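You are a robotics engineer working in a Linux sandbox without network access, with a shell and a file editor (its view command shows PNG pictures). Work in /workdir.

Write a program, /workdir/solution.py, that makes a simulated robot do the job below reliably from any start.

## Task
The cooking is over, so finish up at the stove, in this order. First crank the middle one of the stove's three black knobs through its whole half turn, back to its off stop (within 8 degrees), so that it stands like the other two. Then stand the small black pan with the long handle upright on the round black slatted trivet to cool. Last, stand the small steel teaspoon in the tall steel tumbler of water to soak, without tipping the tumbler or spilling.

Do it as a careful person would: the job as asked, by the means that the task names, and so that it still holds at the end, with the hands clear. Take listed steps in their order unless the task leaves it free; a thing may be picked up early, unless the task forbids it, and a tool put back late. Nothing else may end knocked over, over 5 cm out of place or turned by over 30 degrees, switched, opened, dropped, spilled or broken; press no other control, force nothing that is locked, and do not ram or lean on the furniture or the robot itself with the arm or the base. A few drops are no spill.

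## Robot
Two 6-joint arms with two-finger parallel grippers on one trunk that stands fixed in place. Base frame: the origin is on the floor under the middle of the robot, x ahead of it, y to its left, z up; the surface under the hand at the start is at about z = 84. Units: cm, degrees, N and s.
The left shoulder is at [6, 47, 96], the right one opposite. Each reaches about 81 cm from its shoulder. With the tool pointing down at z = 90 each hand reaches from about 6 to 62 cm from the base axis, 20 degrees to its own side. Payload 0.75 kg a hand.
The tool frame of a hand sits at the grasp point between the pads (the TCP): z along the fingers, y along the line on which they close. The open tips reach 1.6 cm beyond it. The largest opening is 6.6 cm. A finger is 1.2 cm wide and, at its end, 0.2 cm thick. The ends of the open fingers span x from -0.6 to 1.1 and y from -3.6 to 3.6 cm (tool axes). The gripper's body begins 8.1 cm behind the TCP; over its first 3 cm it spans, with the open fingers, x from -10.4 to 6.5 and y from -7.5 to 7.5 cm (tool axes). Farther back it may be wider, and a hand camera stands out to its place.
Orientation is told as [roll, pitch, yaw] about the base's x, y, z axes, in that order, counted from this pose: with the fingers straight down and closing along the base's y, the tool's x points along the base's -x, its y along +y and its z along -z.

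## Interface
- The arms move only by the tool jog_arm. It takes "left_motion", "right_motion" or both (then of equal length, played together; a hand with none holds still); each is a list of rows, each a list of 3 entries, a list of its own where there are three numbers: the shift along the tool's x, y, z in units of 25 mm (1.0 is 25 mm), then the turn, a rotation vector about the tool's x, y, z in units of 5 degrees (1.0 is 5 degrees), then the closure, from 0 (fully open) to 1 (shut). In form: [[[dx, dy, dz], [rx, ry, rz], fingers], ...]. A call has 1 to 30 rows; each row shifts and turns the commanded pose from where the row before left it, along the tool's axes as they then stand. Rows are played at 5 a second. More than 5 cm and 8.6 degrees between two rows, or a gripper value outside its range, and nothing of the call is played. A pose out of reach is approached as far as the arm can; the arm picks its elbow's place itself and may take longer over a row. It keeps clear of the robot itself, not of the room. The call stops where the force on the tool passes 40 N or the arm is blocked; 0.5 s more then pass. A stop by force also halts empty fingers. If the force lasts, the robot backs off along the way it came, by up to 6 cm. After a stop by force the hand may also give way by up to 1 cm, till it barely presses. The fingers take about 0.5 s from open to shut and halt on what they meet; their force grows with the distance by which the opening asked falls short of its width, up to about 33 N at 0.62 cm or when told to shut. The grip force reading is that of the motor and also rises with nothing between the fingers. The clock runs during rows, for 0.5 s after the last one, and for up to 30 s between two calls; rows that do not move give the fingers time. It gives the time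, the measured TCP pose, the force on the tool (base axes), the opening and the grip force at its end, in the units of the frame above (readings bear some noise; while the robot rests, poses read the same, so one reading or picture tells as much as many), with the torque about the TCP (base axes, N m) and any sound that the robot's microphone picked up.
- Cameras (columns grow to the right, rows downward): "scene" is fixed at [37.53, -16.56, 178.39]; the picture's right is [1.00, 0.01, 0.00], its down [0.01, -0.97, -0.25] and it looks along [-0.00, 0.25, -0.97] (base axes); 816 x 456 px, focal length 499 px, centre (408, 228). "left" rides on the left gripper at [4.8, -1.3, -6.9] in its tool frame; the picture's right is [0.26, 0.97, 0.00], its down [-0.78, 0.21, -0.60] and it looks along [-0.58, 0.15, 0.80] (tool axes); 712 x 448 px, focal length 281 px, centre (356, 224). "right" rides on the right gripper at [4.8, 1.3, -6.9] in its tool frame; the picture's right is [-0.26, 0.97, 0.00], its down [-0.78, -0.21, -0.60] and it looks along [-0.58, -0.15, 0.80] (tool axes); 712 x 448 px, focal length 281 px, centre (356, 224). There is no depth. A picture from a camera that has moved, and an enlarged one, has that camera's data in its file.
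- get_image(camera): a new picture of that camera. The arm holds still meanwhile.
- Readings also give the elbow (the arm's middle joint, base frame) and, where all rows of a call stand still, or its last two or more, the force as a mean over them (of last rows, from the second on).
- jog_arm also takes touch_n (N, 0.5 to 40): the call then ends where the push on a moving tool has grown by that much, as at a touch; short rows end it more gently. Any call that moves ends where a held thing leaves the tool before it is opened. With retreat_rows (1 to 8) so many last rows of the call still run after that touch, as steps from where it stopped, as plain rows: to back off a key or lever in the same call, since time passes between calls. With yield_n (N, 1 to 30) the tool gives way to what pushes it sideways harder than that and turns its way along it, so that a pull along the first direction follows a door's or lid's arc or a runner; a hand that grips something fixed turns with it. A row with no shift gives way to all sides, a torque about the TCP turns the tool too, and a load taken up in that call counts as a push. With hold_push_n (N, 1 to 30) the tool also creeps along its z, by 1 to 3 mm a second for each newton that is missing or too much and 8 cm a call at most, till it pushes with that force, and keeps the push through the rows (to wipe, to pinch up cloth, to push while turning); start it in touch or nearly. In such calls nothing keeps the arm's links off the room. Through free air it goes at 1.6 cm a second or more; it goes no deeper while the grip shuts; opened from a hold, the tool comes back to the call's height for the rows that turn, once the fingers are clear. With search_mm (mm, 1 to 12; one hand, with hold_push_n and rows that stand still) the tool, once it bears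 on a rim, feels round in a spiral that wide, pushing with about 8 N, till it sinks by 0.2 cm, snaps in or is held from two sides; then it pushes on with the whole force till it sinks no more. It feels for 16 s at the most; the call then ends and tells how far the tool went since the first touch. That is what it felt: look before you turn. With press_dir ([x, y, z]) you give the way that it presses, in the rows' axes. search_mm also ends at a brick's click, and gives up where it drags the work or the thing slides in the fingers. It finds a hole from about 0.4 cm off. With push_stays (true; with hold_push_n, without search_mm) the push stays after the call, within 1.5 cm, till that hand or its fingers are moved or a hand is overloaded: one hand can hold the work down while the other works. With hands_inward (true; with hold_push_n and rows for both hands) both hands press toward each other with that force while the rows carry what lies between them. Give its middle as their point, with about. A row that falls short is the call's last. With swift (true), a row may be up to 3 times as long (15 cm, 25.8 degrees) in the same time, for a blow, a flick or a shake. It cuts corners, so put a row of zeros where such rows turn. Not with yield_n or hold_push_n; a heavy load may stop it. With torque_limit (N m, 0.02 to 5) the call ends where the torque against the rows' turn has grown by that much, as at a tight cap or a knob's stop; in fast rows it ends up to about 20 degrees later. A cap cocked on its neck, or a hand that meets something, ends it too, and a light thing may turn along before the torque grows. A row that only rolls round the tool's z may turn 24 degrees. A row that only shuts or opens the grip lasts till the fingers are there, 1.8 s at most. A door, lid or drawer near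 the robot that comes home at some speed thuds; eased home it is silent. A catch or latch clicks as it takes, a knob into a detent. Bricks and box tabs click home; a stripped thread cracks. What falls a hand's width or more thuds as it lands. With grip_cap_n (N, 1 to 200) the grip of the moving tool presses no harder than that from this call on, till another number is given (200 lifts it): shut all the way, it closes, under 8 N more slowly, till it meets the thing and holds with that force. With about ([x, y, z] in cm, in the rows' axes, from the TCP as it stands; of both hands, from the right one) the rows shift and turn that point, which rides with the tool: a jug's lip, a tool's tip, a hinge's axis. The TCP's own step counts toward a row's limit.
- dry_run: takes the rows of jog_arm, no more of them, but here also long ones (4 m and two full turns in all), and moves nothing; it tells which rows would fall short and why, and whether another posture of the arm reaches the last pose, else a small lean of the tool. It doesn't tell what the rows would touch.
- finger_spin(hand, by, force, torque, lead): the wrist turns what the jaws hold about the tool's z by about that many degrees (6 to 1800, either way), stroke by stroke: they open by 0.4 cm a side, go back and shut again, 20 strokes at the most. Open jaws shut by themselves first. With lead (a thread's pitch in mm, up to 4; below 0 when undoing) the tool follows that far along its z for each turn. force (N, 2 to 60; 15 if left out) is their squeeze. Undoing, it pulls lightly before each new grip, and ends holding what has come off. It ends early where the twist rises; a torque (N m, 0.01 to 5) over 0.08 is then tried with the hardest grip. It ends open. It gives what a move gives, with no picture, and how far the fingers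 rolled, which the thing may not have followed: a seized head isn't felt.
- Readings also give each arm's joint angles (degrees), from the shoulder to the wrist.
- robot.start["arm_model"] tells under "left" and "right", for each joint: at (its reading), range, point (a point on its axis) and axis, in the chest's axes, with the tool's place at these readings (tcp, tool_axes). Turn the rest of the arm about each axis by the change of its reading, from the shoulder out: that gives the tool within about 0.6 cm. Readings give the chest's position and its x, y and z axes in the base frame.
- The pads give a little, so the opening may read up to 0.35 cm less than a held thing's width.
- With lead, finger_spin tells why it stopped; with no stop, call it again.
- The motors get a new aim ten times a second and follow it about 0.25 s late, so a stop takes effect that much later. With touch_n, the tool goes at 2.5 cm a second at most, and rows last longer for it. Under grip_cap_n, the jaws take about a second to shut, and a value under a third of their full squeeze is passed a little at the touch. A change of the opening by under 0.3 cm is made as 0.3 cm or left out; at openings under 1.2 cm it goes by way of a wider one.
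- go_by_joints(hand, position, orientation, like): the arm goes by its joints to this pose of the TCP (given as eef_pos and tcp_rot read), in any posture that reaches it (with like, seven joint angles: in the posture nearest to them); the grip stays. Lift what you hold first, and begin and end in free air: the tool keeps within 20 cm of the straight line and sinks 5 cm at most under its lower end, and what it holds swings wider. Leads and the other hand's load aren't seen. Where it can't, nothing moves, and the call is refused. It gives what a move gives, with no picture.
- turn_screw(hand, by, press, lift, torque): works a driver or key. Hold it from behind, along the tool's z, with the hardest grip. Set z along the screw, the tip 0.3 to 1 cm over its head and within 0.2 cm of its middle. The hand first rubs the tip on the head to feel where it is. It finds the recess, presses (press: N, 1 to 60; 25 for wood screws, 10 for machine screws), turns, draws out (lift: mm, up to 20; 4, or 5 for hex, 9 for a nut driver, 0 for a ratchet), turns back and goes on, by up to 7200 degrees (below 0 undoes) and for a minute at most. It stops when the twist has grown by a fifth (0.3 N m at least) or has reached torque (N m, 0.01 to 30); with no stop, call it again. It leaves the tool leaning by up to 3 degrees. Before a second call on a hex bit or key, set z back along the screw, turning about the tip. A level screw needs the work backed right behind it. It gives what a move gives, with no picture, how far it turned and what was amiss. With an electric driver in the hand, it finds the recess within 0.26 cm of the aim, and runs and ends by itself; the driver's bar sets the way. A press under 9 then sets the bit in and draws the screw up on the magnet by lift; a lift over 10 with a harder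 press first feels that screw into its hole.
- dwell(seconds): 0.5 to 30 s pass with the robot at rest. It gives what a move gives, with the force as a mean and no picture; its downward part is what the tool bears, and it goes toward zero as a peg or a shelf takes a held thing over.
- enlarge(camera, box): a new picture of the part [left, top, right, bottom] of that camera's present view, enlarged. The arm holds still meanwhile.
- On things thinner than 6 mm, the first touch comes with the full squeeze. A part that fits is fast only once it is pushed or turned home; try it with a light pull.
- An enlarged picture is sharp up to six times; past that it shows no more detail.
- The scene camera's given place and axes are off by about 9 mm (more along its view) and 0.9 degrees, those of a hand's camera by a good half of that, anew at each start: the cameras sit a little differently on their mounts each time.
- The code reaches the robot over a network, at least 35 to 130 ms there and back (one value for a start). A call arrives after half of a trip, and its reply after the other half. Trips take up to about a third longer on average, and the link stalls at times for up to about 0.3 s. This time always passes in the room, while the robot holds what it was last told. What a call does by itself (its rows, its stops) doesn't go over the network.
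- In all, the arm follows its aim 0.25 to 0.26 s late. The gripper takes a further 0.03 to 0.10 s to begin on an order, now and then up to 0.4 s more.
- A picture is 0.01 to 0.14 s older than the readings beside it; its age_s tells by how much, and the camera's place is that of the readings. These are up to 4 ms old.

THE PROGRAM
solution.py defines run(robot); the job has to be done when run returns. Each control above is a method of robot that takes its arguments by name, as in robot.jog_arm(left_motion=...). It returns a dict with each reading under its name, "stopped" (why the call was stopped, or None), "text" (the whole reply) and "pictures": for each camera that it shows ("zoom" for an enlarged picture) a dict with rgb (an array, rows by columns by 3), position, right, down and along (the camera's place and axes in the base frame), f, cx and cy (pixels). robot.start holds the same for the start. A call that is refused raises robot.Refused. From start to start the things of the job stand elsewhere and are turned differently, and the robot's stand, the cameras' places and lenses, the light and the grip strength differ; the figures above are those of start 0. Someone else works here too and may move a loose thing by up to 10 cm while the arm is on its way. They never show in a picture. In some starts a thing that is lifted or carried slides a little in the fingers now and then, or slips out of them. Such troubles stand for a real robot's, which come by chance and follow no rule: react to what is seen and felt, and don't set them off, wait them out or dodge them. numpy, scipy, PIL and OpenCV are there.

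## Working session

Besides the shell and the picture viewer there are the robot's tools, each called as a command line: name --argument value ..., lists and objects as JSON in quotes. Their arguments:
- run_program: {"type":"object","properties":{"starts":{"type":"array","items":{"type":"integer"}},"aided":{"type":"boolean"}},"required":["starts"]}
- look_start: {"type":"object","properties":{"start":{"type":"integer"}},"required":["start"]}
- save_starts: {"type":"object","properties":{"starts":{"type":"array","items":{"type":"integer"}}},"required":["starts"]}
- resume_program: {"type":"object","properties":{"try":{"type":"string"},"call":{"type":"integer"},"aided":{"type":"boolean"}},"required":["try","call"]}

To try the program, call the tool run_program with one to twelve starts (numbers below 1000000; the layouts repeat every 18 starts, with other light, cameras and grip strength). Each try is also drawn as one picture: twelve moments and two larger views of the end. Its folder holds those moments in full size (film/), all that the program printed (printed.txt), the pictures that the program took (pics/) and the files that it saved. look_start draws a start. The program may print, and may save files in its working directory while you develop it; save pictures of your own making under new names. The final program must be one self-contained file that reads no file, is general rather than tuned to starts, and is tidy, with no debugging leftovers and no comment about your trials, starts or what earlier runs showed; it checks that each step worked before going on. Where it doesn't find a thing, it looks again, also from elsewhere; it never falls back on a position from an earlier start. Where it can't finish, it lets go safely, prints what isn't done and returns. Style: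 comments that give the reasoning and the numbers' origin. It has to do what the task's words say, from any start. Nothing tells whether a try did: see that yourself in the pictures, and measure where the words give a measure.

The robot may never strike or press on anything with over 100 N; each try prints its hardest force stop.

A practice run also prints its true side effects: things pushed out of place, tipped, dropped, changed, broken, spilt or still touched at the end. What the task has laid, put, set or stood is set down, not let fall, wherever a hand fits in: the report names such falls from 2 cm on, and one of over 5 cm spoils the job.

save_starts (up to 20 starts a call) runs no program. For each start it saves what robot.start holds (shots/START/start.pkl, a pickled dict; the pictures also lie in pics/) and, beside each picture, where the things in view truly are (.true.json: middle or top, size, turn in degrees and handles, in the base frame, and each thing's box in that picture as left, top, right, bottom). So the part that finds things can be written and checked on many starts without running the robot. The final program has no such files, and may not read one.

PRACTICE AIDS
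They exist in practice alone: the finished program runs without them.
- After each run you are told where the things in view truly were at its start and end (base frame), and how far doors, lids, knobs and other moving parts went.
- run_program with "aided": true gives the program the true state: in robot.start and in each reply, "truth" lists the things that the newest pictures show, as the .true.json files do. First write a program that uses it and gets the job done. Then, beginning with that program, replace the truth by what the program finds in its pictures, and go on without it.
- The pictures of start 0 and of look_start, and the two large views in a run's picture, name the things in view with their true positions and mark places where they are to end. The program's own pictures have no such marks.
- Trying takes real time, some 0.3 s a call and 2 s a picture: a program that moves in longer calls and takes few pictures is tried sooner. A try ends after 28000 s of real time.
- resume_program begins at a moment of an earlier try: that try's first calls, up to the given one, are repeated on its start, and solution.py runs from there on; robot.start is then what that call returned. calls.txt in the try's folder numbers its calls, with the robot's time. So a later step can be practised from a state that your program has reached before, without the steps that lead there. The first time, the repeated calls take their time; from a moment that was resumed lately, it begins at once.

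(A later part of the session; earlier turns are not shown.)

```bash
cd /workdir && cat src/a_head.py src/b_kin.py src/c_view.py src/d_arm.py
```

```text
"""Finish up at the stove: middle knob off, pan onto the trivet, teaspoon into the tumbler.

The arms are soft and their readings are some degrees off, so nothing is done on readings alone.
The scene camera gives a plan of the counter. Each picture of a hand camera is matched to the
counter's grain in that plan, which tells where the hand really is, and the things are found in
the same pictures by their outlines. All places are in the plan's frame (nearly the base frame),
in cm and degrees. The sizes of the things and of the fingers were measured in enlarged pictures.
"""
import copy
import itertools

import cv2
import numpy as np
from scipy.ndimage import map_coordinates
from scipy.optimize import least_squares
from scipy.spatial.transform import Rotation

COUNTER = 84.0                     # height of the work surface, from the robot's description
X, Y, UP = np.eye(3)
ORIGIN = np.zeros(3), np.eye(3)    # a pose is a place and a matrix of axes
DOWN = np.diag([-1.0, 1.0, -1.0])  # the tool's axes at roll, pitch and yaw 0


class Trouble(Exception):
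    """An attempt cannot go on; the text says why."""


# ---------------------------------------------------------------------------------- geometry

def unit(v):
    return np.asarray(v, float) / np.linalg.norm(v)


def rotation(vector):
    """The matrix of a rotation vector in degrees (or of a stack of them)."""
    return Rotation.from_rotvec(vector, degrees=True).as_matrix()


def rotation_vector(matrix):
    return Rotation.from_matrix(matrix).as_rotvec(degrees=True)


def heading(azimuth, dip=0.0):
    """The unit vector at this azimuth (from x toward y), pointing dip below the level."""
    a, d = np.radians([azimuth, dip])
    return np.array([np.cos(a) * np.cos(d), np.sin(a) * np.cos(d), -np.sin(d)])


def azimuth_of(v):
    return np.degrees(np.arctan2(v[1], v[0]))


def wrapped(degrees):
    return (degrees + 180) % 360 - 180


def level_distance(a, b):
    return np.linalg.norm((np.asarray(a) - b)[..., :2], axis=-1)


def pointing(azimuth, dip, roll=0.0):
    """Tool axes with the fingers along that heading; at roll 0 the camera is underneath."""
    z, y = heading(azimuth, dip), heading(azimuth + 90)
    return np.column_stack([np.cross(y, z), y, z]) @ rotation(roll * UP)


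def circle(centre, radius, count=24):
    return centre + radius * np.array([heading(a) for a in np.arange(count) * 360 / count])


def climb(score, mean, spread, samples, rounds):
    """The best point of a bumpy score(points, round): sample, keep the best, narrow down."""
    random = np.random.default_rng(0)
    covariance = np.diag(np.square(spread))
    for index in range(rounds):
        points = random.multivariate_normal(mean, covariance, samples)
        best = points[np.argsort(-score(points, index))[:samples // 15]]
        mean, covariance = best.mean(0), 0.8 * np.cov(best.T) + 0.2 * covariance
    return mean


# -------------------------------------------------------------------------------- kinematics

# From robot.start["arm_model"]: shoulder to elbow, elbow to wrist, wrist to TCP, and the angle
# by which the elbow stands off the upper arm's axis. The third of the seven joints stays at 0.
UPPER_ARM, FOREARM, HAND, ELBOW_OFFSET = 30.59, 30.0, 20.0, 11.25
JOINT_RANGE = np.array([[-175, -104, 2, -170, -105, -165], [175, 70, 178, 170, 126, 165]])
SIDES = {"left": 1, "right": -1}


def shoulder(side):
    return np.array([6.0, 47.0 * SIDES[side], 96.0])


def stretch(side, place, axes):
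    """How far the wrist is from the shoulder; the straight arm has 60.6 cm."""
    return np.linalg.norm(place - HAND * axes[:, 2] - shoulder(side))


def joints_for(side, place, axes):
    """The six joint angles for a pose, with the elbow up and the wrist bent the positive way."""
    wrist = place - HAND * axes[:, 2] - shoulder(side)
    span = min(np.linalg.norm(wrist), UPPER_ARM + FOREARM - 1e-3)
    line = np.degrees(np.arctan2(np.hypot(wrist[0], wrist[1]), wrist[2]))
    upper, fore = (np.degrees(np.arccos((a * a + span * span - b * b) / (2 * a * span)))
                   for a, b in ((UPPER_ARM, FOREARM), (FOREARM, UPPER_ARM)))
    swing, lift = azimuth_of(wrist), line - upper - ELBOW_OFFSET
    forearm = rotation(swing * UP) @ rotation((line + fore) * Y)
    twist, bend, roll = Rotation.from_matrix(forearm.T @ axes).as_euler("ZYZ", degrees=True)
    mirror = -SIDES[side]
    return np.array([mirror * swing, lift, line + fore - lift, mirror * twist, bend, mirror * roll])


def pose_for(side, joints):
    swing, lift, elbow, twist, bend, roll = joints
    mirror = -SIDES[side]
    plane = rotation(mirror * swing * UP)
    upper, fore = plane @ rotation((lift + ELBOW_OFFSET) * Y), plane @ rotation((lift + elbow) * Y)
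    axes = fore @ Rotation.from_euler("ZYZ", [mirror * twist, bend, mirror * roll], degrees=True).as_matrix()
    return shoulder(side) + UPPER_ARM * upper[:, 2] + FOREARM * fore[:, 2] + HAND * axes[:, 2], axes


def lags(side, joints):
    """By how many degrees each joint trails its command while it falls, and while it rises.

    Read off the joint angles after moves either way. The shoulder's sag and friction grow with
    the lever of the arm's weight, for which the middle of the hand stands here.
    """
    place, axes = pose_for(side, joints)
    lever = level_distance(place - HAND / 2 * axes[:, 2], shoulder(side))
    return np.array([[-0.17, -0.25 - 0.045 * lever, -0.8, -0.3, -0.25, -0.33],
                     [0.17, 0.4 - 0.012 * lever, 0.08, 0.3, 0.25, 0.28]])


def strain(side, place, axes):
    """0 for a comfortable pose, 1 or more for one that is not to be used.

    A nearly straight elbow shows its friction as a force that stops calls, a nearly straight
    wrist whirls its two rolling joints, and every joint needs room for corrections.
    """
    joints = joints_for(side, place, axes)
    room = np.minimum(joints - JOINT_RANGE[0], JOINT_RANGE[1] - joints).min()
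    return max(0, (stretch(side, place, axes) - 55) / 4, (25 - joints[4]) / 15, (16 - room) / 10)


# ---------------------------------------------------------------------------------- pictures

def blur(image, sigma):
    return cv2.GaussianBlur(image, (0, 0), sigma)


def masked_blur(image, valid, sigma):
    weight = valid.astype(np.float32)
    return blur(image * weight, sigma) / (blur(weight, sigma) + 1e-4)


def pick(image, pixels):
    """The image's values at any array of (column, row) pairs."""
    return map_coordinates(image, np.moveaxis(pixels, -1, 0)[::-1], order=1, mode="nearest")


class View:
    """A picture with its camera. Brightness is kept as a logarithm, so exposure drops out."""

    def __init__(self, picture):
        self.rgb = np.asarray(picture["rgb"], np.float32)
        self.grey = np.log(self.rgb.mean(2) + 8)
        self.clear = np.ones_like(self.grey)
        self.place = np.array(picture["position"], float)
        self.axes = np.column_stack([picture["right"], picture["down"], picture["along"]])
        self.focal = picture["f"]
        self.centre = np.array([picture["cx"], picture["cy"]]) - 0.5

    def pixels(self, points):
        local = (points - self.place) @ self.axes
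        return np.clip(self.centre + self.focal * local[..., :2] / np.maximum(local[..., 2:], 1e-2), -2e4, 2e4)

    def ray(self, pixel):
        return unit(self.axes @ np.append((pixel - self.centre) / self.focal, 1))

    def hide(self, points):
        """Leave out what the hull of these points covers."""
        ahead = points[(points - self.place) @ self.axes[:, 2] > 0.5]
        if len(ahead) > 2:
            cv2.fillConvexPoly(self.clear, cv2.convexHull(self.pixels(ahead).astype(np.int32)), 0)

    def sample(self, points):
        """The brightness at a grid of points, and where it is seen."""
        pixels = self.pixels(points).astype(np.float32)
        return (cv2.remap(self.grey, pixels, None, cv2.INTER_LINEAR),
                cv2.remap(self.clear, pixels, None, cv2.INTER_LINEAR) > 0.99)


def plane_grid(box, height, cell):
    """Points on a level plane; box is (least x, least y, most x, most y), rows run along x."""
    x, y = np.meshgrid(np.arange(box[0], box[2], cell), np.arange(box[1], box[3], cell), indexing="ij")
    return np.stack([x, y, np.full_like(x, height)], -1)


def scene_view(robot):
    """The scene camera's picture at twice its size, put together from its enlarged quarters."""
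    plain = robot.get_image(camera="scene")["pictures"]["scene"]
    height, width = (size // 2 for size in plain["rgb"].shape[:2])
    whole = np.zeros((4 * height, 4 * width, 3), np.float32)
    for top, left in itertools.product((0, height), (0, width)):
        part = robot.enlarge(camera="scene", box=[left, top, left + width, top + height])["pictures"]["zoom"]["rgb"]
        gain = np.median(plain["rgb"][top:top + height, left:left + width]) / max(np.median(part), 1)  # each has its own exposure
        whole[2 * top:2 * (top + height), 2 * left:2 * (left + width)] = np.where(part > 240, part, part * gain)
    return View({**plain, "rgb": whole, "f": 2 * plain["f"], "cx": 2 * plain["cx"], "cy": 2 * plain["cy"]})


class Plan:
    """The counter's grain from above, against which the hand cameras find their true pose."""

    BOX = (24, -45, 80, 55)  # the part of the counter that the hands reach
    CELL = 0.125             # about one pixel of a twice enlarged scene picture
    PATCH = 14               # half a patch, in cells: 3.6 cm hold a few streaks of the grain

    def __init__(self, view):
        self.points = plane_grid(self.BOX, COUNTER, self.CELL)
        self.grain = self.grain_of(*view.sample(self.points), 0.9)

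    @staticmethod
    def grain_of(grey, seen, fineness):
        """Fine detail at even contrast; glare (over 225 of 255) shows no grain."""
        seen = seen & (grey < np.log(225 + 8))
        detail = masked_blur(grey, seen, fineness) - masked_blur(grey, seen, 4)
        contrast = np.sqrt(masked_blur(detail * detail, seen, 8) + 0.02 ** 2)
        return np.tanh(detail / contrast / 1.5) * seen

    def matches(self, view, reach, fineness):
        """Patches of counter in the view, each with its likeness to the plan at every offset."""
        grey, seen = view.sample(self.points)
        distance = np.linalg.norm(self.points - view.place, axis=-1)
        seen &= (distance < 42) & (view.place[2] - COUNTER > 0.22 * distance)  # farther or flatter is a smear
        grain, half = self.grain_of(grey, seen, fineness), self.PATCH
        cover = cv2.blur((grain * self.grain != 0).astype(np.float32), (2 * half + 1,) * 2)
        cells = np.argwhere(cover[half:-half:half, half:-half:half] > 0.6) * half + half
        cells = cells[np.random.default_rng(0).permutation(len(cells))[:160]]
        padded, surfaces = np.pad(self.grain, reach), []
        for i, j in cells:
            patch = grain[i - half:i + half + 1, j - half:j + half + 1]
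            window = padded[i - half:i + half + 1 + 2 * reach, j - half:j + half + 1 + 2 * reach]
            energy = cv2.matchTemplate(window * window, np.ones_like(patch), cv2.TM_CCORR).clip(20)
            likeness = cv2.matchTemplate(window, patch, cv2.TM_CCORR) / np.sqrt(energy * np.sum(patch * patch) + 1e-3)
            surfaces.append(np.maximum(likeness, 0) ** 2)
        return self.points[cells[:, 0], cells[:, 1]], np.array(surfaces)

    def register(self, view, pivot, cm, degrees):
        """The shift and the turn about pivot that lay the view on the plan, or None.

        cm and degrees say how wrong the view's pose may be. A streak fixes a patch only across
        itself, so no patch is matched alone: the pose is sought that suits all of them at once.
        """
        spread = np.repeat([cm, degrees], 3)
        place, axes, best = view.place, view.axes, np.zeros(6)
        for narrowing in (1, 0.35, 0.12):
            reach = int(narrowing * 2 * (cm + 25 * np.radians(degrees)) / self.CELL) + 3
            points, surfaces = self.matches(view, reach, 1.3 if narrowing == 1 else 0.9)
            if len(points) < 10:
                break
            rays = (points - view.place) @ view.axes

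            def likeness(poses, stack):
                turns = rotation(poses[:, 3:])
                eyes = (pivot + poses[:, :3] + turns @ (place - pivot))[:, None]
                ways = rays @ (turns @ axes).transpose(0, 2, 1)
                hits = eyes[..., :2] + ways[..., :2] * (COUNTER - eyes[..., 2:]) / np.minimum(ways[..., 2:], -1e-3)
                rows, columns = np.moveaxis((hits - points[:, :2]) / self.CELL + reach, -1, 0)
                patches = np.broadcast_to(np.arange(len(points)), rows.shape)
                return map_coordinates(stack, [patches, rows, columns], order=1)

            def score(poses, index):
                smear = reach / 12 * 0.7 ** index
                stack = np.array([blur(s, smear) for s in surfaces]) if smear > 0.5 else surfaces
                return likeness(poses, stack).sum(1) - 0.15 * np.square(poses / spread).sum(1)

            best = climb(score, best, spread * narrowing, 1500 if narrowing == 1 else 450, 14)
            turn = rotation(best[3:])
            view.place, view.axes = pivot + best[:3] + turn @ (place - pivot), turn @ axes
        else:
            fits = likeness(best[None], surfaces)[0]
            self.quality = len(fits), fits.mean(), (fits > 0.3).sum()
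            if (fits > 0.3).sum() >= max(6, 0.2 * len(fits)):
                return best[:3], turn
        view.place, view.axes = place, axes
        return None


# ------------------------------------------------------------------------------------- an arm

OPENING = 6.6  # the largest gap between the fingers
TIP = 1.6      # how far the fingertips reach beyond the TCP


def finger_hulls(gap):
    """Corner points (tool axes) round each finger as its camera sees it, with a margin."""
    corners = np.array([[0.65, -0.1, 1.75], [0.65, 0.35, 1.75], [-0.65, -0.1, 1.75], [1.5, 2.0, -2.2],
                        [2.4, 0.5, -3.8], [2.4, 2.3, -3.8], [2.5, 0.5, -5.0], [2.5, 3.2, -5.0],
                        [-3.5, 0.5, -6.9], [-3.5, 3.2, -6.9]]) + Y * gap / 2
    return corners, corners * [1, -1, 1]


def finger_edges(gap):
    """The straight edges (tool axes) that outline the fingertips, each with a point inside."""
    edges = np.array([[[0.51, 0.15, TIP], [1.12, 1.42, TIP - 3]],     # the ridge of the back
                      [[-0.51, 0.0, TIP], [-2.19, 0.46, TIP - 5]],    # the far edge of the pad
                      [[-0.51, 0.0, TIP], [0.51, 0.0, TIP]]]) + Y * gap / 2
    inside = np.array([0.3, 0.2 + gap / 2, 0.0])
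    return [(edge * mirror, inside * mirror) for mirror in ([1, 1, 1], [1, -1, 1]) for edge in edges]


class Arm:
    """Moves one hand to poses in the plan's frame, making up for friction and false readings."""

    def __init__(self, robot, side):
        self.robot, self.side = robot, side
        self.take(robot.start)
        place, axes = self.read
        camera = View(robot.start["pictures"][side])
        self.given_seat = axes.T @ (camera.place - place), axes.T @ camera.axes  # the camera in tool axes
        self.seat = None  # the same as measured
        self.closure = 0.0
        self.sag = np.zeros(6)  # what the joints miss beyond their lags: under a load, or after a stop
        self.command = self.command_for(joints_for(side, *self.read))
        # The true pose is the read one shifted, tilted (base axes) and rolled about the fingers.
        self.shift, self.tilt, self.roll = np.zeros(3), np.eye(3), np.eye(3)
        self.last_fix = None  # the pose at which these were last measured

    def take(self, reply):
        self.reading = reply
        turn = Rotation.from_euler("xyz", reply[self.side + "_tcp_rot"], degrees=True)
        self.read = np.array(reply[self.side + "_eef_pos"], float), turn.as_matrix() @ DOWN
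        self.gap = reply[self.side + "_finger_gap"]

    def pose(self):
        place, axes = self.read
        return place + self.shift, self.tilt @ axes @ self.roll

    def joints(self, place, axes):
        """The joint readings at which the hand truly has this pose."""
        return joints_for(self.side, place - self.shift, self.tilt.T @ axes @ self.roll.T)

    def pose_at(self, joints):
        place, axes = pose_for(self.side, joints)
        return place + self.shift, self.tilt @ axes @ self.roll

    def strain(self, place, axes):
        return strain(self.side, place - self.shift, self.tilt.T @ axes @ self.roll.T)

    def command_for(self, joints, sense=0):
        """The pose to command for these joint angles; sense is 1 for a joint on the rise, -1 for
        one that falls, and 0 for one that is to stay."""
        falling, rising = lags(self.side, joints) + self.sag
        return pose_for(self.side, joints + (rising + falling) / 2 + sense * (rising - falling) / 2)

    def play(self, commands, **options):
        """Send the tool through these commanded poses; False if the robot stopped on the way."""
        rows = []
        for place, axes in commands:
            start, now = self.command
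            turn = rotation_vector(now.T @ axes)
            count = int(max(np.linalg.norm(place - start) / 4.8, np.linalg.norm(turn) / 8.3)) + 1  # a row's limits
            for _ in range(count):
                rows.append([(now.T @ (place - start) / count / 2.5).tolist(), (turn / count / 5).tolist(), self.closure])
                now = now @ rotation(turn / count)
            self.command = place, axes
        for first in range(0, len(rows), 30):
            self.take(self.robot.jog_arm(**{self.side + "_motion": rows[first:first + 30]}, **options))
            if self.reading["stopped"]:
                log(self.side, "STOP", self.reading["stopped"], self.reading[self.side + "_ft_force"])
                self.command = self.command_for(joints_for(self.side, *self.read))  # the robot now holds it there
                return False
        return True

    def follow(self, path, free=True, **options):
        """Go through the poses of path, each joint commanded ahead by its lag.

        A joint sticks as long as its command lies between its two lags, so the command leads it
        on the side to which it moves and returns to the middle at the end, where nothing creeps.
        Where the way was free, what a joint still misses is made up for in later moves.
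        """
        now, sense, commands = joints_for(self.side, *self.read), np.zeros(6), []
        for pose in path:
            aim = self.joints(*pose)
            moves = np.abs(aim - now) > 0.07
            sense, now = np.where(moves, np.sign(aim - now), sense), np.where(moves, aim, now)
            commands.append(self.command_for(now, sense))
        if not self.play(commands + commands[-1:] * 2 + [self.command_for(now)], **options):
            return False
        if free:
            missing = np.clip(now - joints_for(self.side, *self.read), -2, 2)
            self.sag = np.clip(self.sag + 0.6 * np.abs(sense) * missing, -5, 5)
        return True

    def line_to(self, place, axes, step):
        start, now = self.pose()
        turn = rotation_vector(now.T @ axes)
        count = int(max(np.linalg.norm(place - start) / step, np.linalg.norm(turn) / min(7, 4 * step))) + 1
        return [(start + (place - start) * k / count, now @ rotation(turn * k / count)) for k in range(1, count + 1)]

    def move(self, place, axes=None, within=0.5, step=2.0, tries=4, **options):
        """Go straight to a pose, step cm a row, and correct till it is within so many cm."""
        axes = self.pose()[1] if axes is None else axes
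        for _ in range(tries):
            arrived = self.follow(self.line_to(place, axes, step), **options)
            miss = np.linalg.norm(self.pose()[0] - place)
            log(self.side, " move", place, "miss", self.pose()[0] - place, rotation_vector(axes.T @ self.pose()[1]), "sag", self.sag, "F", self.reading[self.side + "_ft_force"])
            if not arrived or miss < within:
                return arrived
        return True

    def swing(self, place, axes):
        """Go by the joints, through free air; this also unwinds the wrist."""
        joints = self.joints(place, axes)
        self.sag = np.zeros(6)
        command = self.command_for(joints)
        try:
            self.take(self.robot.go_by_joints(
                hand=self.side, position=command[0].tolist(), like=np.insert(joints, 2, 0).tolist(),
                orientation=Rotation.from_matrix(command[1] @ DOWN).as_euler("xyz", degrees=True).tolist()))
        except self.robot.Refused:
            log(self.side, "REFUSED swing", place)
            self.move(place, axes, within=2)
            return
        self.command = self.command_for(joints_for(self.side, *self.read)) if self.reading["stopped"] else command
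        log(self.side, "swing", self.reading["t"], place, self.pose()[0] - place, self.reading["stopped"], self.reading[self.side + "_joint angles"])

    def set_gap(self, gap, **options):
        self.closure = float(np.clip(1 - gap / OPENING, 0, 1))
        return self.play([self.command] * 2, **options)

    def picture(self):
        """The hand camera's view, placed by the best known pose, with the fingers left out."""
        self.reply = self.robot.get_image(camera=self.side)
        view = View(self.reply["pictures"][self.side])
        read_axes = Rotation.from_matrix(view.axes @ self.given_seat[1].T).as_matrix()
        self.read = view.place - read_axes @ self.given_seat[0], read_axes  # a picture comes without readings
        (place, axes), seat = self.pose(), self.seat or self.given_seat
        view.place, view.axes = place + axes @ seat[0], axes @ seat[1]
        for hull in finger_hulls(self.gap):
            view.hide(place + hull @ axes.T)
        view.clear = cv2.erode(view.clear, np.ones((9, 9)))
        return view

    def find_fingers(self):
        """Measure how the camera sits from the outline of the dark, open fingers before a bright
        wall. Its given place may be over 1 cm off, which is more than a grip forgives."""
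        view = View(self.robot.get_image(camera=self.side)["pictures"][self.side])
        view.place, view.axes = self.given_seat
        points, outward = [], []
        for edge, inside in finger_edges(self.gap):
            first, last = view.pixels(edge)
            normal = unit([last[1] - first[1], first[0] - last[0]])
            count = 3 + int(4 * np.linalg.norm(edge[1] - edge[0]))
            points += list(np.linspace(edge[0], edge[1], count + 2)[1:-1])
            outward += [normal * np.sign(normal @ (first - view.pixels(inside)))] * count
        points, outward = np.array(points), np.array(outward)

        def outline(errors):  # each error is a shift and a turn of the camera, in tool axes
            return view.pixels(view.place + (points - view.place - errors[..., None, :3]) @ rotation(errors[..., 3:]))

        def contrast(pixels, width):  # in plain brightness, where no facet's edge rivals the outline
            grey = blur(view.rgb.mean(2) / np.percentile(view.rgb, 75), width / 1.5)
            return pick(grey, pixels + width * outward) - pick(grey, pixels - width * outward)

        error = climb(lambda errors, index: contrast(outline(errors), max(3, 14 * 0.85 ** index)).mean(1)
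                      - 0.002 * np.square(errors[:, 3:]).sum(1), np.zeros(6), [0.7] * 6, 2000, 16)
        for reach in (9, 4):  # then each point finds its edge, and the error is fitted to those
            across = outline(error) + np.arange(-reach, reach, 0.25)[:, None, None] * outward
            steps = contrast(across, 1.2)
            edges = across[steps.argmax(0), np.arange(len(points))]
            fit = least_squares(lambda e: np.r_[np.sum((outline(e) - edges) * outward, 1), 1.2 * e[3:]], error, loss="soft_l1")
            error = fit.x
        log(self.side, "fingers", error, np.mean((np.abs(fit.fun[:-3]) < 1.5) & (steps.max(0) > 0.1)), np.median(np.abs(fit.fun)))
        if np.mean((np.abs(fit.fun[:-3]) < 1.5) & (steps.max(0) > 0.1)) > 0.85:
            self.seat = view.place + error[:3], rotation(error[3:]) @ view.axes

    def look(self, plan, hulls=()):
        """Take a picture and learn the true pose from the grain in it; hulls cover raised things."""
        view, (place, axes) = self.picture(), self.pose()
        clear = view.clear.copy()
        for hull in hulls:
            view.hide(hull)
        cm, degrees = 1.6, 3.2  # the scene camera's and the readings' errors together
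        fix = None
        if self.last_fix is not None:  # the errors change slowly with the posture
            way = np.linalg.norm(place - self.last_fix[0]) + np.linalg.norm(rotation_vector(axes.T @ self.last_fix[1])) / 4
            fix = plan.register(view, place, min(0.25 + way / 100, 0.7), min(0.6 + way / 35, 2.0))
        fix = fix or plan.register(view, place, cm, degrees)
        view.clear, view.fixed = clear, fix is not None
        if fix:
            place, axes = place + fix[0], fix[1] @ axes
            read_place, read_axes = self.read
            self.shift, self.last_fix = place - read_place, (place, axes)
            self.roll = rotation(rotation_vector(read_axes.T @ axes) * UP)
            self.tilt = axes @ self.roll.T @ read_axes.T
        log(self.side, "look", self.reading["t"], "fix", fix and (fix[0], rotation_vector(fix[1])), "shift", self.shift, "tilt", rotation_vector(self.tilt), "roll", rotation_vector(self.roll)[2], getattr(plan, "quality", None), "gap", self.gap)
        return view
```

```bash
cd /workdir && cat src/e_knobfind.py src/f_things.py src/g_kitchen.py src/h_knob.py
```

```text
# -------------------------------------------------------------------------- seeing the knobs

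KNOB_HEIGHT = COUNTER + 4.9
KNOB_PITCH = 11.05                    # from one knob to the next
MARK_RADIUS, MARK_LENGTH = 1.24, 0.8  # the white mark on the front of each knob's flat wing


class Knob:
    """The middle knob: where its axis leaves the wing's front, that axis' azimuth, and the angle
    that is left to the off stop (clockwise; the mark goes from the left over the top)."""

    def __init__(self, front, azimuth, left):
        self.front, self.azimuth, self.left = front, azimuth, left


def bright_bars(view):
    """Small white bars on a dark ground: their middles and half lengths in pixels, and their light."""
    grey = np.exp(blur(view.grey, 0.6))
    ground = cv2.morphologyEx(grey, cv2.MORPH_OPEN, np.ones((11, 11)))
    light, peak = grey - ground, cv2.dilate(grey, np.ones((9, 9)))
    bright = (light > 0.45 * (peak - ground)) & (peak > 2 * ground + 15) & (view.clear > 0)
    count, labels, boxes, _ = cv2.connectedComponentsWithStats(bright.astype(np.uint8))
    bars = []
    for label in range(1, count):
        left, top, width, height, area = boxes[label]
        if 6 <= area <= 400:
            rows, columns = np.nonzero(labels[top:top + height, left:left + width] == label)
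            pixels, weights = np.column_stack([columns + left, rows + top]), light[rows + top, columns + left].clip(1)
            (narrow, wide), directions = np.linalg.eigh(np.cov(pixels.T, aweights=weights, bias=True))
            if wide > 2.5 * narrow and area > 0.7 * 12 * np.sqrt(wide * max(narrow, 0)):  # slim and solid, unlike letters
                bars.append([*np.average(pixels, 0, weights), *directions[:, 1] * np.sqrt(3 * wide), weights.max()])
    return np.reshape(bars, (-1, 5))


def find_knob(view):
    """Fit the three marks in a hand camera's view; None unless all three fit.

    Black knobs on a black panel show nothing else well. The outer two marks give the row's
    place, and the middle one's step out of their line gives its angle to a degree or two.
    Glints and lettering fail on their length, direction or light.
    """
    def misfit(state, seen):
        axes = rotation(state[3] * UP) @ rotation(state[4] * X)
        pointers = np.array([-Y, rotation(-state[5] * X) @ -Y, -Y]) @ axes.T
        middles = state[:3] + np.outer([-KNOB_PITCH, 0, KNOB_PITCH], axes[:, 1]) + MARK_RADIUS * pointers
        pixels = view.pixels(middles)
        halves = view.pixels(middles + pointers * MARK_LENGTH / 2) - pixels
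        along = np.abs(np.sum(seen[:, 2:4] * halves, 1)) / np.sum(halves ** 2, 1) - 1
        across = (seen[:, 2] * halves[:, 1] - seen[:, 3] * halves[:, 0]) / np.sum(halves ** 2, 1)
        dimmer = np.log(seen[:, 4] / seen[:, 4].max())
        priors = [(state[2] - KNOB_HEIGHT) / 0.4, state[3] / 4, state[4] / 0.6]
        return np.concatenate([along / 0.15, across / 0.15, dimmer / 0.3, priors, (pixels - seen[:, :2]).ravel() / 0.6])

    bars, fits = bright_bars(view), []
    rays = np.array([view.ray(bar[:2]) for bar in bars])
    for i, j in itertools.permutations(range(len(bars)), 2):
        if not 15 < azimuth_of(rays[j]) - azimuth_of(rays[i]) < 130:
            continue
        depths = np.linalg.solve(np.column_stack([-rays[i, :2], rays[j, :2]]), [0, 2 * KNOB_PITCH])
        outer = view.place + depths[:, None] * rays[[i, j]]
        if depths.min() < 5 or np.abs(outer[:, 2] - KNOB_HEIGHT).max() > 1.8:
            continue
        front = outer.mean(0) + MARK_RADIUS * Y
        if np.abs(misfit(np.r_[front, 0, 0, 0], bars[[i, i, j]])[[0, 2, 3, 5, 6, 8]]).max() > 4:
            continue
        for k in np.flatnonzero(np.linalg.norm(np.cross(rays, front - view.place), axis=1) < MARK_RADIUS + 1.5):
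            seen = bars[[i, k, j]]
            state = min((np.r_[front, 0, 0, left] for left in range(0, 181, 20)), key=lambda s: np.abs(misfit(s, seen)).sum())
            fits.append(least_squares(misfit, state, args=(seen,), x_scale=[1, 1, 1, 3, 3, 30], max_nfev=15))
    fits = sorted((fit for fit in fits if -12 < fit.x[5] < 192), key=lambda fit: fit.cost)
    log("knob", len(bars), len(fits), [(f.cost, f.x) for f in fits[:2]])
    if fits and fits[0].cost < 6:
        return Knob(fits[0].x[:3], fits[0].x[3], fits[0].x[5])
    return None


# ------------------------------------------------------------------------- seeing the things

def strokes(points):
    """A line through these points as short strokes: the middle and the direction of each."""
    points = np.array(points, float)
    return np.stack([(points[1:] + points[:-1]) / 2, np.diff(points, axis=0)], 1)


def ring(radius, height, count=48):
    return strokes(circle(height * UP, radius, count)[np.r_[:count, 0]])


def both_sides(profile, count):
    """The two edges of a handle along x, from rows of (x, half width, height)."""
    along = np.linspace(profile[0][0], profile[-1][0], count + 1)
    edge = np.column_stack([np.interp(along, [row[0] for row in profile], column) for column in np.transpose(profile)])
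    return np.concatenate([strokes(edge), strokes(edge * [1, -1, 1])])


# Outlines in parts, which count alike, about the point where the thing stands on the counter.
PAN_RADIUS, PAN_HEIGHT, PAN_LENGTH = 6.5, 4.3, 18.2  # the last from the bowl's middle to the handle's end
PAN = [ring(PAN_RADIUS - 0.05, PAN_HEIGHT), ring(5.65, 1.7), ring(4.3, 0.55)]  # rim, bend of the wall, floor
PAN_HANDLE = [both_sides([(7, 0.3, 4.3), (9.6, 0.3, 4.9)], 6), both_sides([(10.2, 0.7, 5.0), (17.8, 0.7, 6.1)], 14)]
TRIVET_RADIUS, TRIVET_HEIGHT = 8.95, 1.8
TRIVET = [ring(TRIVET_RADIUS, 1.3, 64), ring(8.24, 1.4, 64)]  # the edges of its hoop
TUMBLER_RADIUS, TUMBLER_HEIGHT, TUMBLER_FLOOR = 3.8, 10.4, 0.4
TUMBLER = [ring(TUMBLER_RADIUS - 0.05, TUMBLER_HEIGHT)]
# The spoon's point is where it is gripped, 3.8 cm from the handle's end: the last 3 cm lie too
# flat on the counter, and the rest of its length must reach the tumbler's floor.
SPOON_END, SPOON_MIDDLE, SPOON_BOWL, SPOON_TIP = -3.8, 3.2, 7.95, 10.2
SPOON = [both_sides([(-3.5, 0.44, 0.15), (-1.8, 0.42, 0.2), (0, 0.36, 0.55), (3, 0.26, 1.2), (5.3, 0.22, 1.4)], 22),
         ring(1, 1.05, 32) * [2.25, 1.43, 1] + [[SPOON_BOWL, 0, 0], [0, 0, 0]],
         strokes([(-3.55, 0.42, 0.15), (SPOON_END, 0.15, 0.15), (SPOON_END, -0.15, 0.15), (-3.55, -0.42, 0.15)])[[0, 1, 1, 2]]]


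class Thing:
    """A thing's place and axes, and how well its outline fits there."""

    def __init__(self, place, axes=np.eye(3), fit=0.0):
        self.place, self.axes, self.fit = np.array(place, float), axes, fit
        self.pose, self.azimuth = (self.place, axes), azimuth_of(axes[:, 0])

    def at(self, points):
        return self.place + np.array(points, float) @ self.axes.T

    def carried(self, old, new):
        """Where it gets when the hand that holds it goes from the pose old to new."""
        turn = new[1] @ old[1].T
        return Thing(new[0] + turn @ (self.place - old[0]), turn @ self.axes)

    def drum(self, radius, height):
        """Points round it, if it is round."""
        return self.at(np.vstack([circle(0 * UP, radius), circle(height * UP, radius)]))


def edge_field(grey, seen, sigma):
    """Edges as complex numbers of twice their normal's angle, so that both flanks of a line
    agree and clutter cancels. Strength saturates at a step of about a fifth in brightness."""
    grey = blur(grey, sigma)
    slope = (cv2.Sobel(grey, -1, 1, 0) + 1j * cv2.Sobel(grey, -1, 0, 1)) * sigma / 8
    field = slope ** 2 / (np.abs(slope) ** 2 + 0.04 ** 2) * cv2.erode(seen.astype(np.uint8), np.ones((5, 5)))
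    return np.dstack([field.real, field.imag]).astype(np.float32)


def candidates(view, outline, azimuths, count):
    """The likeliest poses on the whole counter, from the view laid flat at the outline's height."""
    cell, height = 0.15, outline[0][:, 0, 2].mean()
    grid = plane_grid(Plan.BOX, COUNTER + height, cell)
    field = blur(edge_field(*view.sample(grid), 1.0), 1.3)[::2, ::2]
    rows, columns = field.shape[:2]
    field = np.pad(field, ((50, 50), (50, 50), (0, 0)))
    scores = np.zeros((len(azimuths), rows, columns), np.float32)
    for score, azimuth in zip(scores, azimuths):
        for part in (part for part in outline if abs(part[:, 0, 2].mean() - height) < 1):
            for point, direction in part @ rotation(azimuth * UP).T:
                i, j = np.round(point[:2] / (2 * cell)).astype(int) + 50
                angle = np.radians(-2 * azimuth_of(direction))
                score += field[i:i + rows, j:j + columns] @ np.float32([np.cos(angle), np.sin(angle)]) / len(part) ** 0.5
    best, found = scores.max(0), []
    for _ in range(count):
        i, j = np.unravel_index(best.argmax(), best.shape)
        found.append(Thing(grid[2 * i, 2 * j] - height * UP, rotation(azimuths[scores[:, i, j].argmax()] * UP)))
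        best[max(i - 5, 0):i + 6, max(j - 5, 0):j + 6] = -1e3
    return found


def outline_fits(view, field, outline, places, axes):
    """For many poses: how well the outline's strokes lie on edges, from 0 to 1. A part that is
    more than half hidden loses by that, so that nothing is found behind the fingers."""
    turns, fits = axes.transpose(0, 2, 1), []
    for part in outline:
        points = places[:, None] + part[:, 0] @ turns
        pixels = view.pixels(points)
        along = (view.pixels(points + 0.1 * part[:, 1] @ turns) - pixels) @ [1, 1j]
        edges, seen = (cv2.remap(image, pixels.astype(np.float32), None, cv2.INTER_LINEAR) for image in (field, view.clear))
        agreement = -(edges @ [1, -1j] * along ** 2).real / (np.abs(along) ** 2 + 1e-9)
        fits.append(np.sum(agreement * seen, 1) / np.maximum(seen.sum(1), 0.45 * len(part)))
    return np.average(fits, 0, np.sqrt([len(part) for part in outline]))


def settle(view, outline, guess, shifts, turns=(0, 0, 0), pivot=(0, 0, 0)):
    """The pose near guess at which the outline fits the view best. It is sought by about so many
    cm along the thing's own axes, and by so many degrees about them at its point pivot."""
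    scale = view.focal / np.linalg.norm(guess.place - view.place)  # pixels for a cm
    field = edge_field(view.grey, view.clear > 0, np.clip(scale / 14, 0.8, 2))
    reach = scale * max(*shifts, max(turns) / 8)  # a degree moves a point 7 cm out by an eighth of a cm

    def poses(changes):
        axes = guess.axes @ rotation(changes[:, 3:])
        return guess.at(changes[:, :3] + pivot) - axes @ pivot, axes

    def score(changes, index):
        return outline_fits(view, blur(field, max(0.3 * reach * 0.65 ** index, 0.5)), outline, *poses(changes))

    places, axes = poses(climb(score, np.zeros(6), [*shifts, *turns], 500, 12)[None])
    return Thing(places[0], axes[0], outline_fits(view, field, outline, places, axes)[0])


def find(view, outline, least, azimuths=(0,)):
    """The best fit on the whole counter, or None if it is under least."""
    turns = (0, 0, 2 if len(azimuths) > 1 else 0)
    found = [settle(view, outline, guess, (0.3, 0.3, 0), turns) for guess in candidates(view, outline, azimuths, 8)]
    log("find", [(thing.place[:2], thing.fit) for thing in sorted(found, key=lambda t: -t.fit)[:2]])
    best = max(found, key=lambda thing: thing.fit)
    return best if best.fit > least else None


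def with_handle(view, pan):
    """The pan, turned to where its handle fits best: a bright steel neck, then a black grip."""
    axes = pan.axes @ rotation(np.outer(np.arange(0, 360, 0.5), UP))
    fits = outline_fits(view, edge_field(view.grey, view.clear > 0, 1.0), PAN_HANDLE, np.tile(pan.place, (len(axes), 1)), axes)
    neck, grip = (view.sample(pan.place + (part[:, 0] * [1, 0, 1]) @ axes.transpose(0, 2, 1))[0].mean(1) for part in PAN_HANDLE)
    fits += 0.4 * np.tanh(neck - grip)
    log("handle", azimuth_of(axes[fits.argmax(), :, 0]), fits.max(), np.roll(fits, -fits.argmax())[30:-30].max())
    return Thing(pan.place, axes[fits.argmax()], pan.fit)


# --------------------------------------------------------------------------- the whole kitchen

def block(*spans):
    """Points that fill a box, at most 2 cm apart."""
    return np.array(list(itertools.product(*(np.linspace(a, b, int((b - a) / 2) + 2) for a, b in spans))))


# The gripper in tool axes, as the other hand's camera shows it: a cross within the given bounds.
HAND_BODY = np.vstack([block((-2.7, 2.7), (-3.7, 3.7), (-8.1, -4.5)),     # the fingers' roots
                       block((-2.2, 2.2), (-7.5, 7.5), (-11.1, -8.1)),    # their rail
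                       block((-11.5, -4), (-2.7, 2.7), (-14, -9)),        # a housing
                       block((2, 6.5), (-2.3, 2.3), (-10.5, -8)),         # the camera
                       block((-4, 3.5), (-3.5, 3.5), (-24, -11.1))])      # the wrist
SAFE_HEIGHT = COUNTER + 21  # where the hand passes over the tumbler with the spoon in it


def hand_points(place, axes):
    return place + HAND_BODY @ axes.T


def handle_points(pan):
    return pan.at([(along, 0, 3.2 + 0.18 * along) for along in np.linspace(PAN_RADIUS, PAN_LENGTH - 0.7, 8)])


def distance_to_drum(points, foot, radius, height):
    return np.maximum(level_distance(points, foot) - radius, points[:, 2] - foot[2] - height).min()


def distance_to_tumbler(points, tumbler):
    return distance_to_drum(points, tumbler.place, TUMBLER_RADIUS, TUMBLER_HEIGHT)


def distance_to_pan(points, pan):
    return min(distance_to_drum(points, pan.place, PAN_RADIUS, PAN_HEIGHT),
               np.linalg.norm(points[:, None] - handle_points(pan), axis=2).min() - 1)


def overhead(arm, place, axes):
    """The pose high over this one, drawn toward the shoulder where the arm would get straight."""
    top = np.array([*place[:2], max(place[2], SAFE_HEIGHT)])
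    outward = unit((top - HAND * axes[:, 2] - shoulder(arm.side)) * [1, 1, 0])
    return top - 1.1 * max(0, stretch(arm.side, top - arm.shift, axes) - 56) * outward, axes


class Load:
    """A thing in a hand, kept in tool axes: as it was gripped, and as it was last seen."""

    def __init__(self, arm, thing):
        self.arm = arm
        self.gripped = self.seen = thing.carried(arm.pose(), ORIGIN)

    def update(self, thing):
        self.seen = thing.carried(self.arm.pose(), ORIGIN)

    def now(self):
        return self.seen.carried(ORIGIN, self.arm.pose())

    def unslipped(self):
        return self.gripped.carried(ORIGIN, self.arm.pose())

    def hand_for(self, goal):
        return Thing(*ORIGIN).carried(self.seen.pose, goal.pose).pose


class Kitchen:
    """The two arms, the plan of the counter, and the things as they were last seen."""

    def __init__(self, robot):
        self.robot = robot
        self.arms = {side: Arm(robot, side) for side in SIDES}
        self.pan = self.trivet = self.tumbler = self.spoon = None
        self.clearing = None  # where the pan stood at first

    def nearest(self, thing):
        return min(self.arms.values(), key=lambda arm: level_distance(shoulder(arm.side), thing.place))

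    def travel(self, arm, place, axes):
        """Bring an empty hand up, and by way of its joints high over this pose."""
        if arm.pose()[0][2] < SAFE_HEIGHT - 3:
            arm.move(*overhead(arm, *arm.pose()), within=2, step=3)
        arm.swing(*overhead(arm, place, axes))

    def park(self, arm):
        home = np.array([16, 20 * SIDES[arm.side], COUNTER + 24])  # before the counter, out of the scene camera's way
        if np.linalg.norm(arm.pose()[0] - home) > 5:
            self.travel(arm, home, DOWN)

    def ready(self, arm):
        """The arm, with its camera's seat measured; the bright wall is straight ahead."""
        for dip in (12, 4, 20, -4):
            if arm.seat is None:
                self.travel(arm, np.array([48, 20 * SIDES[arm.side], COUNTER + 23]), pointing(0, dip))
                arm.set_gap(OPENING)
                arm.find_fingers()
        return arm

    def hulls(self):
        """Points round each raised thing that is known."""
        hulls = [thing.drum(radius + 0.3, height) for thing, radius, height in (
            (self.pan, PAN_RADIUS, PAN_HEIGHT), (self.trivet, TRIVET_RADIUS, TRIVET_HEIGHT),
            (self.tumbler, TUMBLER_RADIUS, TUMBLER_HEIGHT)) if thing]
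        return hulls + ([self.pan.at(block((PAN_RADIUS, PAN_LENGTH), (-1, 1), (4.3, 6.5)))] if self.pan else [])

    def without_things(self, view):
        for hull in self.hulls():
            view.hide(hull)
        return view

    def look(self, arm):
        return arm.look(self.plan, self.hulls())

    def search(self, view):
        """Look for the things that are not known, each with those before it left out: the pan's
        floor is as round as the tumbler, and its handle as slim as the spoon. The least fits lie
        midway between those of the things and those of the clutter that is most like them."""
        pan = None if self.pan else find(view, PAN, 0.5)
        self.pan = self.pan or pan
        self.trivet = self.trivet or find(self.without_things(copy.deepcopy(view)), TRIVET, 0.3)
        if pan:
            if self.trivet and level_distance(pan.place, self.trivet.place) < TRIVET_RADIUS:  # then it stands higher
                eye = view.place - pan.at(PAN_HEIGHT * UP)
                pan = settle(view, PAN, Thing(pan.place + eye / eye[2] * TRIVET_HEIGHT), (0.2, 0.2, 0))
            self.pan = with_handle(view, pan)
        self.tumbler = self.tumbler or find(self.without_things(view), TUMBLER, 0.52)
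        self.spoon = self.spoon or find(self.without_things(view), SPOON, 0.62, range(0, 360, 5))

    def survey(self, *needed):
        """Find all things afresh with the scene camera, and missing ones with the hands' cameras."""
        for arm in self.arms.values():
            self.park(arm)
        self.pan = self.trivet = self.tumbler = self.spoon = None
        self.scene = scene_view(self.robot)
        self.search(copy.deepcopy(self.scene))
        self.plan = Plan(self.without_things(copy.deepcopy(self.scene)))
        for x, y in ((42, 10), (42, -10), (42, 30), (42, -30), (56, 12), (56, -12)):
            if all(getattr(self, name) for name in needed):
                return
            arm = self.ready(self.arms["left" if y > 0 else "right"])
            self.travel(arm, np.array([x, y, SAFE_HEIGHT]), pointing(0, 115 if x < 50 else 75))
            arm.set_gap(OPENING)
            self.search(self.look(arm))
            self.park(arm)
        for name in needed:
            if not getattr(self, name):
                raise Trouble(f"the {name} is nowhere to be seen")
# ---------------------------------------------------------------------------- step 1: the knob

def knob_pose(knob, slant, phase, depth):
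    """The hand before the knob: fingertips depth behind the wing's front, rolled by phase.

    slant is the fingers' azimuth off the knob's axis and their dip. The hand cannot lie along
    the axis, as that is nearer to the counter than the gripper is thick; so it turns the knob
    like a universal joint, its pads kept along a line that turns about the knob's axis.
    """
    axis, z = heading(knob.azimuth), heading(knob.azimuth + slant[0], slant[1])
    y = unit(np.cross(rotation(phase * axis) @ UP, z))
    touch = knob.front + (depth - 0.7 * z @ axis) * axis  # the pads bear about 0.7 cm behind the tips
    return touch - (TIP - 0.7) * z, np.column_stack([np.cross(y, z), y, z])


def stroke_range(arm):
    """The phases between which the pads lie within some 20 degrees of flat; beyond, they bind."""
    return (-65, 38) if arm.side == "left" else (-38, 65)


def knob_slant(arm, knob):
    """The least slant at which the arm can make a stroke, or None. At a dip of 26 the gripper's
    body, 7.5 cm thick from 8.1 cm behind the TCP on, passes 2 cm over the counter."""
    def worst_strain(slant):
        return max(arm.strain(*knob_pose(knob, slant, phase, depth))
                   for phase, depth in itertools.product(stroke_range(arm), (-2.0, 1.9)))

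    slants = itertools.product(np.arange(0, -23, -2) * SIDES[arm.side], (26, 28, 30, 33))
    best = min(slants, key=lambda slant: max(worst_strain(slant), 0.5) + np.hypot(*slant) / 20)
    return best if worst_strain(best) < 1.1 else None


def inspect_knob(kitchen, arm, knob):
    """Measure the knob from close by, where all three marks show past the open fingers."""
    arm.set_gap(OPENING)
    for back, above, azimuth in ((7.5, 4.8, -8), (10.5, 7.5, -8), (9.0, 6.0, 0), (13.0, 9.0, -14)):
        place = knob.front - back * heading(knob.azimuth) + above * UP
        arm.move(place, pointing(knob.azimuth + azimuth * SIDES[arm.side], 32), within=0.8)
        seen = find_knob(kitchen.look(arm))
        log("inspect TRUE", (truth(arm.reply, "middle gas knob") or {}).get("now"))
        if seen and np.linalg.norm(seen.front - knob.front) < 2:
            return seen
    raise Trouble("the knobs' marks cannot be seen")


def knob_stroke(arm, knob, slant):
    """Take the wing by its faces or by its ends, whichever lies right, and turn it some way."""
    lowest, highest = stroke_range(arm)
    first = (-knob.left - lowest) % 90 + lowest
    by_ends = round((first + knob.left) / 90) % 2 == 0
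    last = min(highest, first + knob.left + 12)  # 12 degrees over the stop take up the play; the light grip gives
    # The wing is 4.1 by 1.75 cm and stands 2.2 cm out of a round boss as wide as it is long. Its
    # ends are rounded and need a deep grip; on its faces the fingers have to stop short of the boss.
    gap, width, depth = (6.0, 4.1, 2.4) if by_ends else (4.0, 1.75, 1.3)
    arm.set_gap(gap)
    arm.move(*knob_pose(knob, slant, first, -2.5), within=0.4)
    arm.move(*knob_pose(knob, slant, first, -0.4), within=0.3, step=0.8)
    arm.move(*knob_pose(knob, slant, first, depth), step=0.4, tries=1, free=False)
    arm.set_gap(0, grip_cap_n=14)
    log("stroke", first, last, by_ends, slant, "gap", arm.gap, arm.reading["left_gripper_force"])
    if width - 0.5 < arm.gap < width + 1.1:
        for _ in range(3):  # only the wrist rolls, so that the stiff joints do not strain against the knob
            place, axes = arm.pose()
            roll = rotation_vector(axes.T @ knob_pose(knob, slant, last, depth)[1]) * UP
            if arm.move(place, axes @ rotation(roll), step=1, tries=1, free=False):
                break
        log("turned", arm.gap, "F", arm.reading["left_ft_force"], "T", arm.reading["left_torque"], "TRUE", (truth(arm.reading, "middle gas knob") or {}).get("now"))
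    arm.set_gap(gap)
    arm.move(arm.pose()[0] - (depth + 2.5) * heading(knob.azimuth), step=0.8, tries=1, free=False)


def turn_knob_off(kitchen):
    # Look toward the back of the counter from points along it, with the hand of that side.
    for y, ahead in ((15, 52), (-15, 52), (35, 52), (-35, 52), (12, 57), (-12, 57)):
        arm = kitchen.ready(kitchen.arms["left" if y > 0 else "right"])
        pose = np.array([ahead, y, COUNTER + (16 if y > 0 else 19)]), pointing(-10 * np.sign(y), 38)
        kitchen.travel(arm, *pose)
        arm.move(*pose, within=2)
        knob = find_knob(kitchen.look(arm))
        slant = knob and knob_slant(arm, knob)
        if slant:
            break
        kitchen.park(arm)
    else:
        raise Trouble("no knob within reach is to be seen")
    for _ in range(10):  # a half turn takes three strokes
        knob = inspect_knob(kitchen, arm, knob)
        if knob.left < 3:  # well within the 8 degrees allowed
            return
        knob_stroke(arm, knob, slant)
    raise Trouble(f"the knob is still {knob.left:.0f} degrees from its stop")
```

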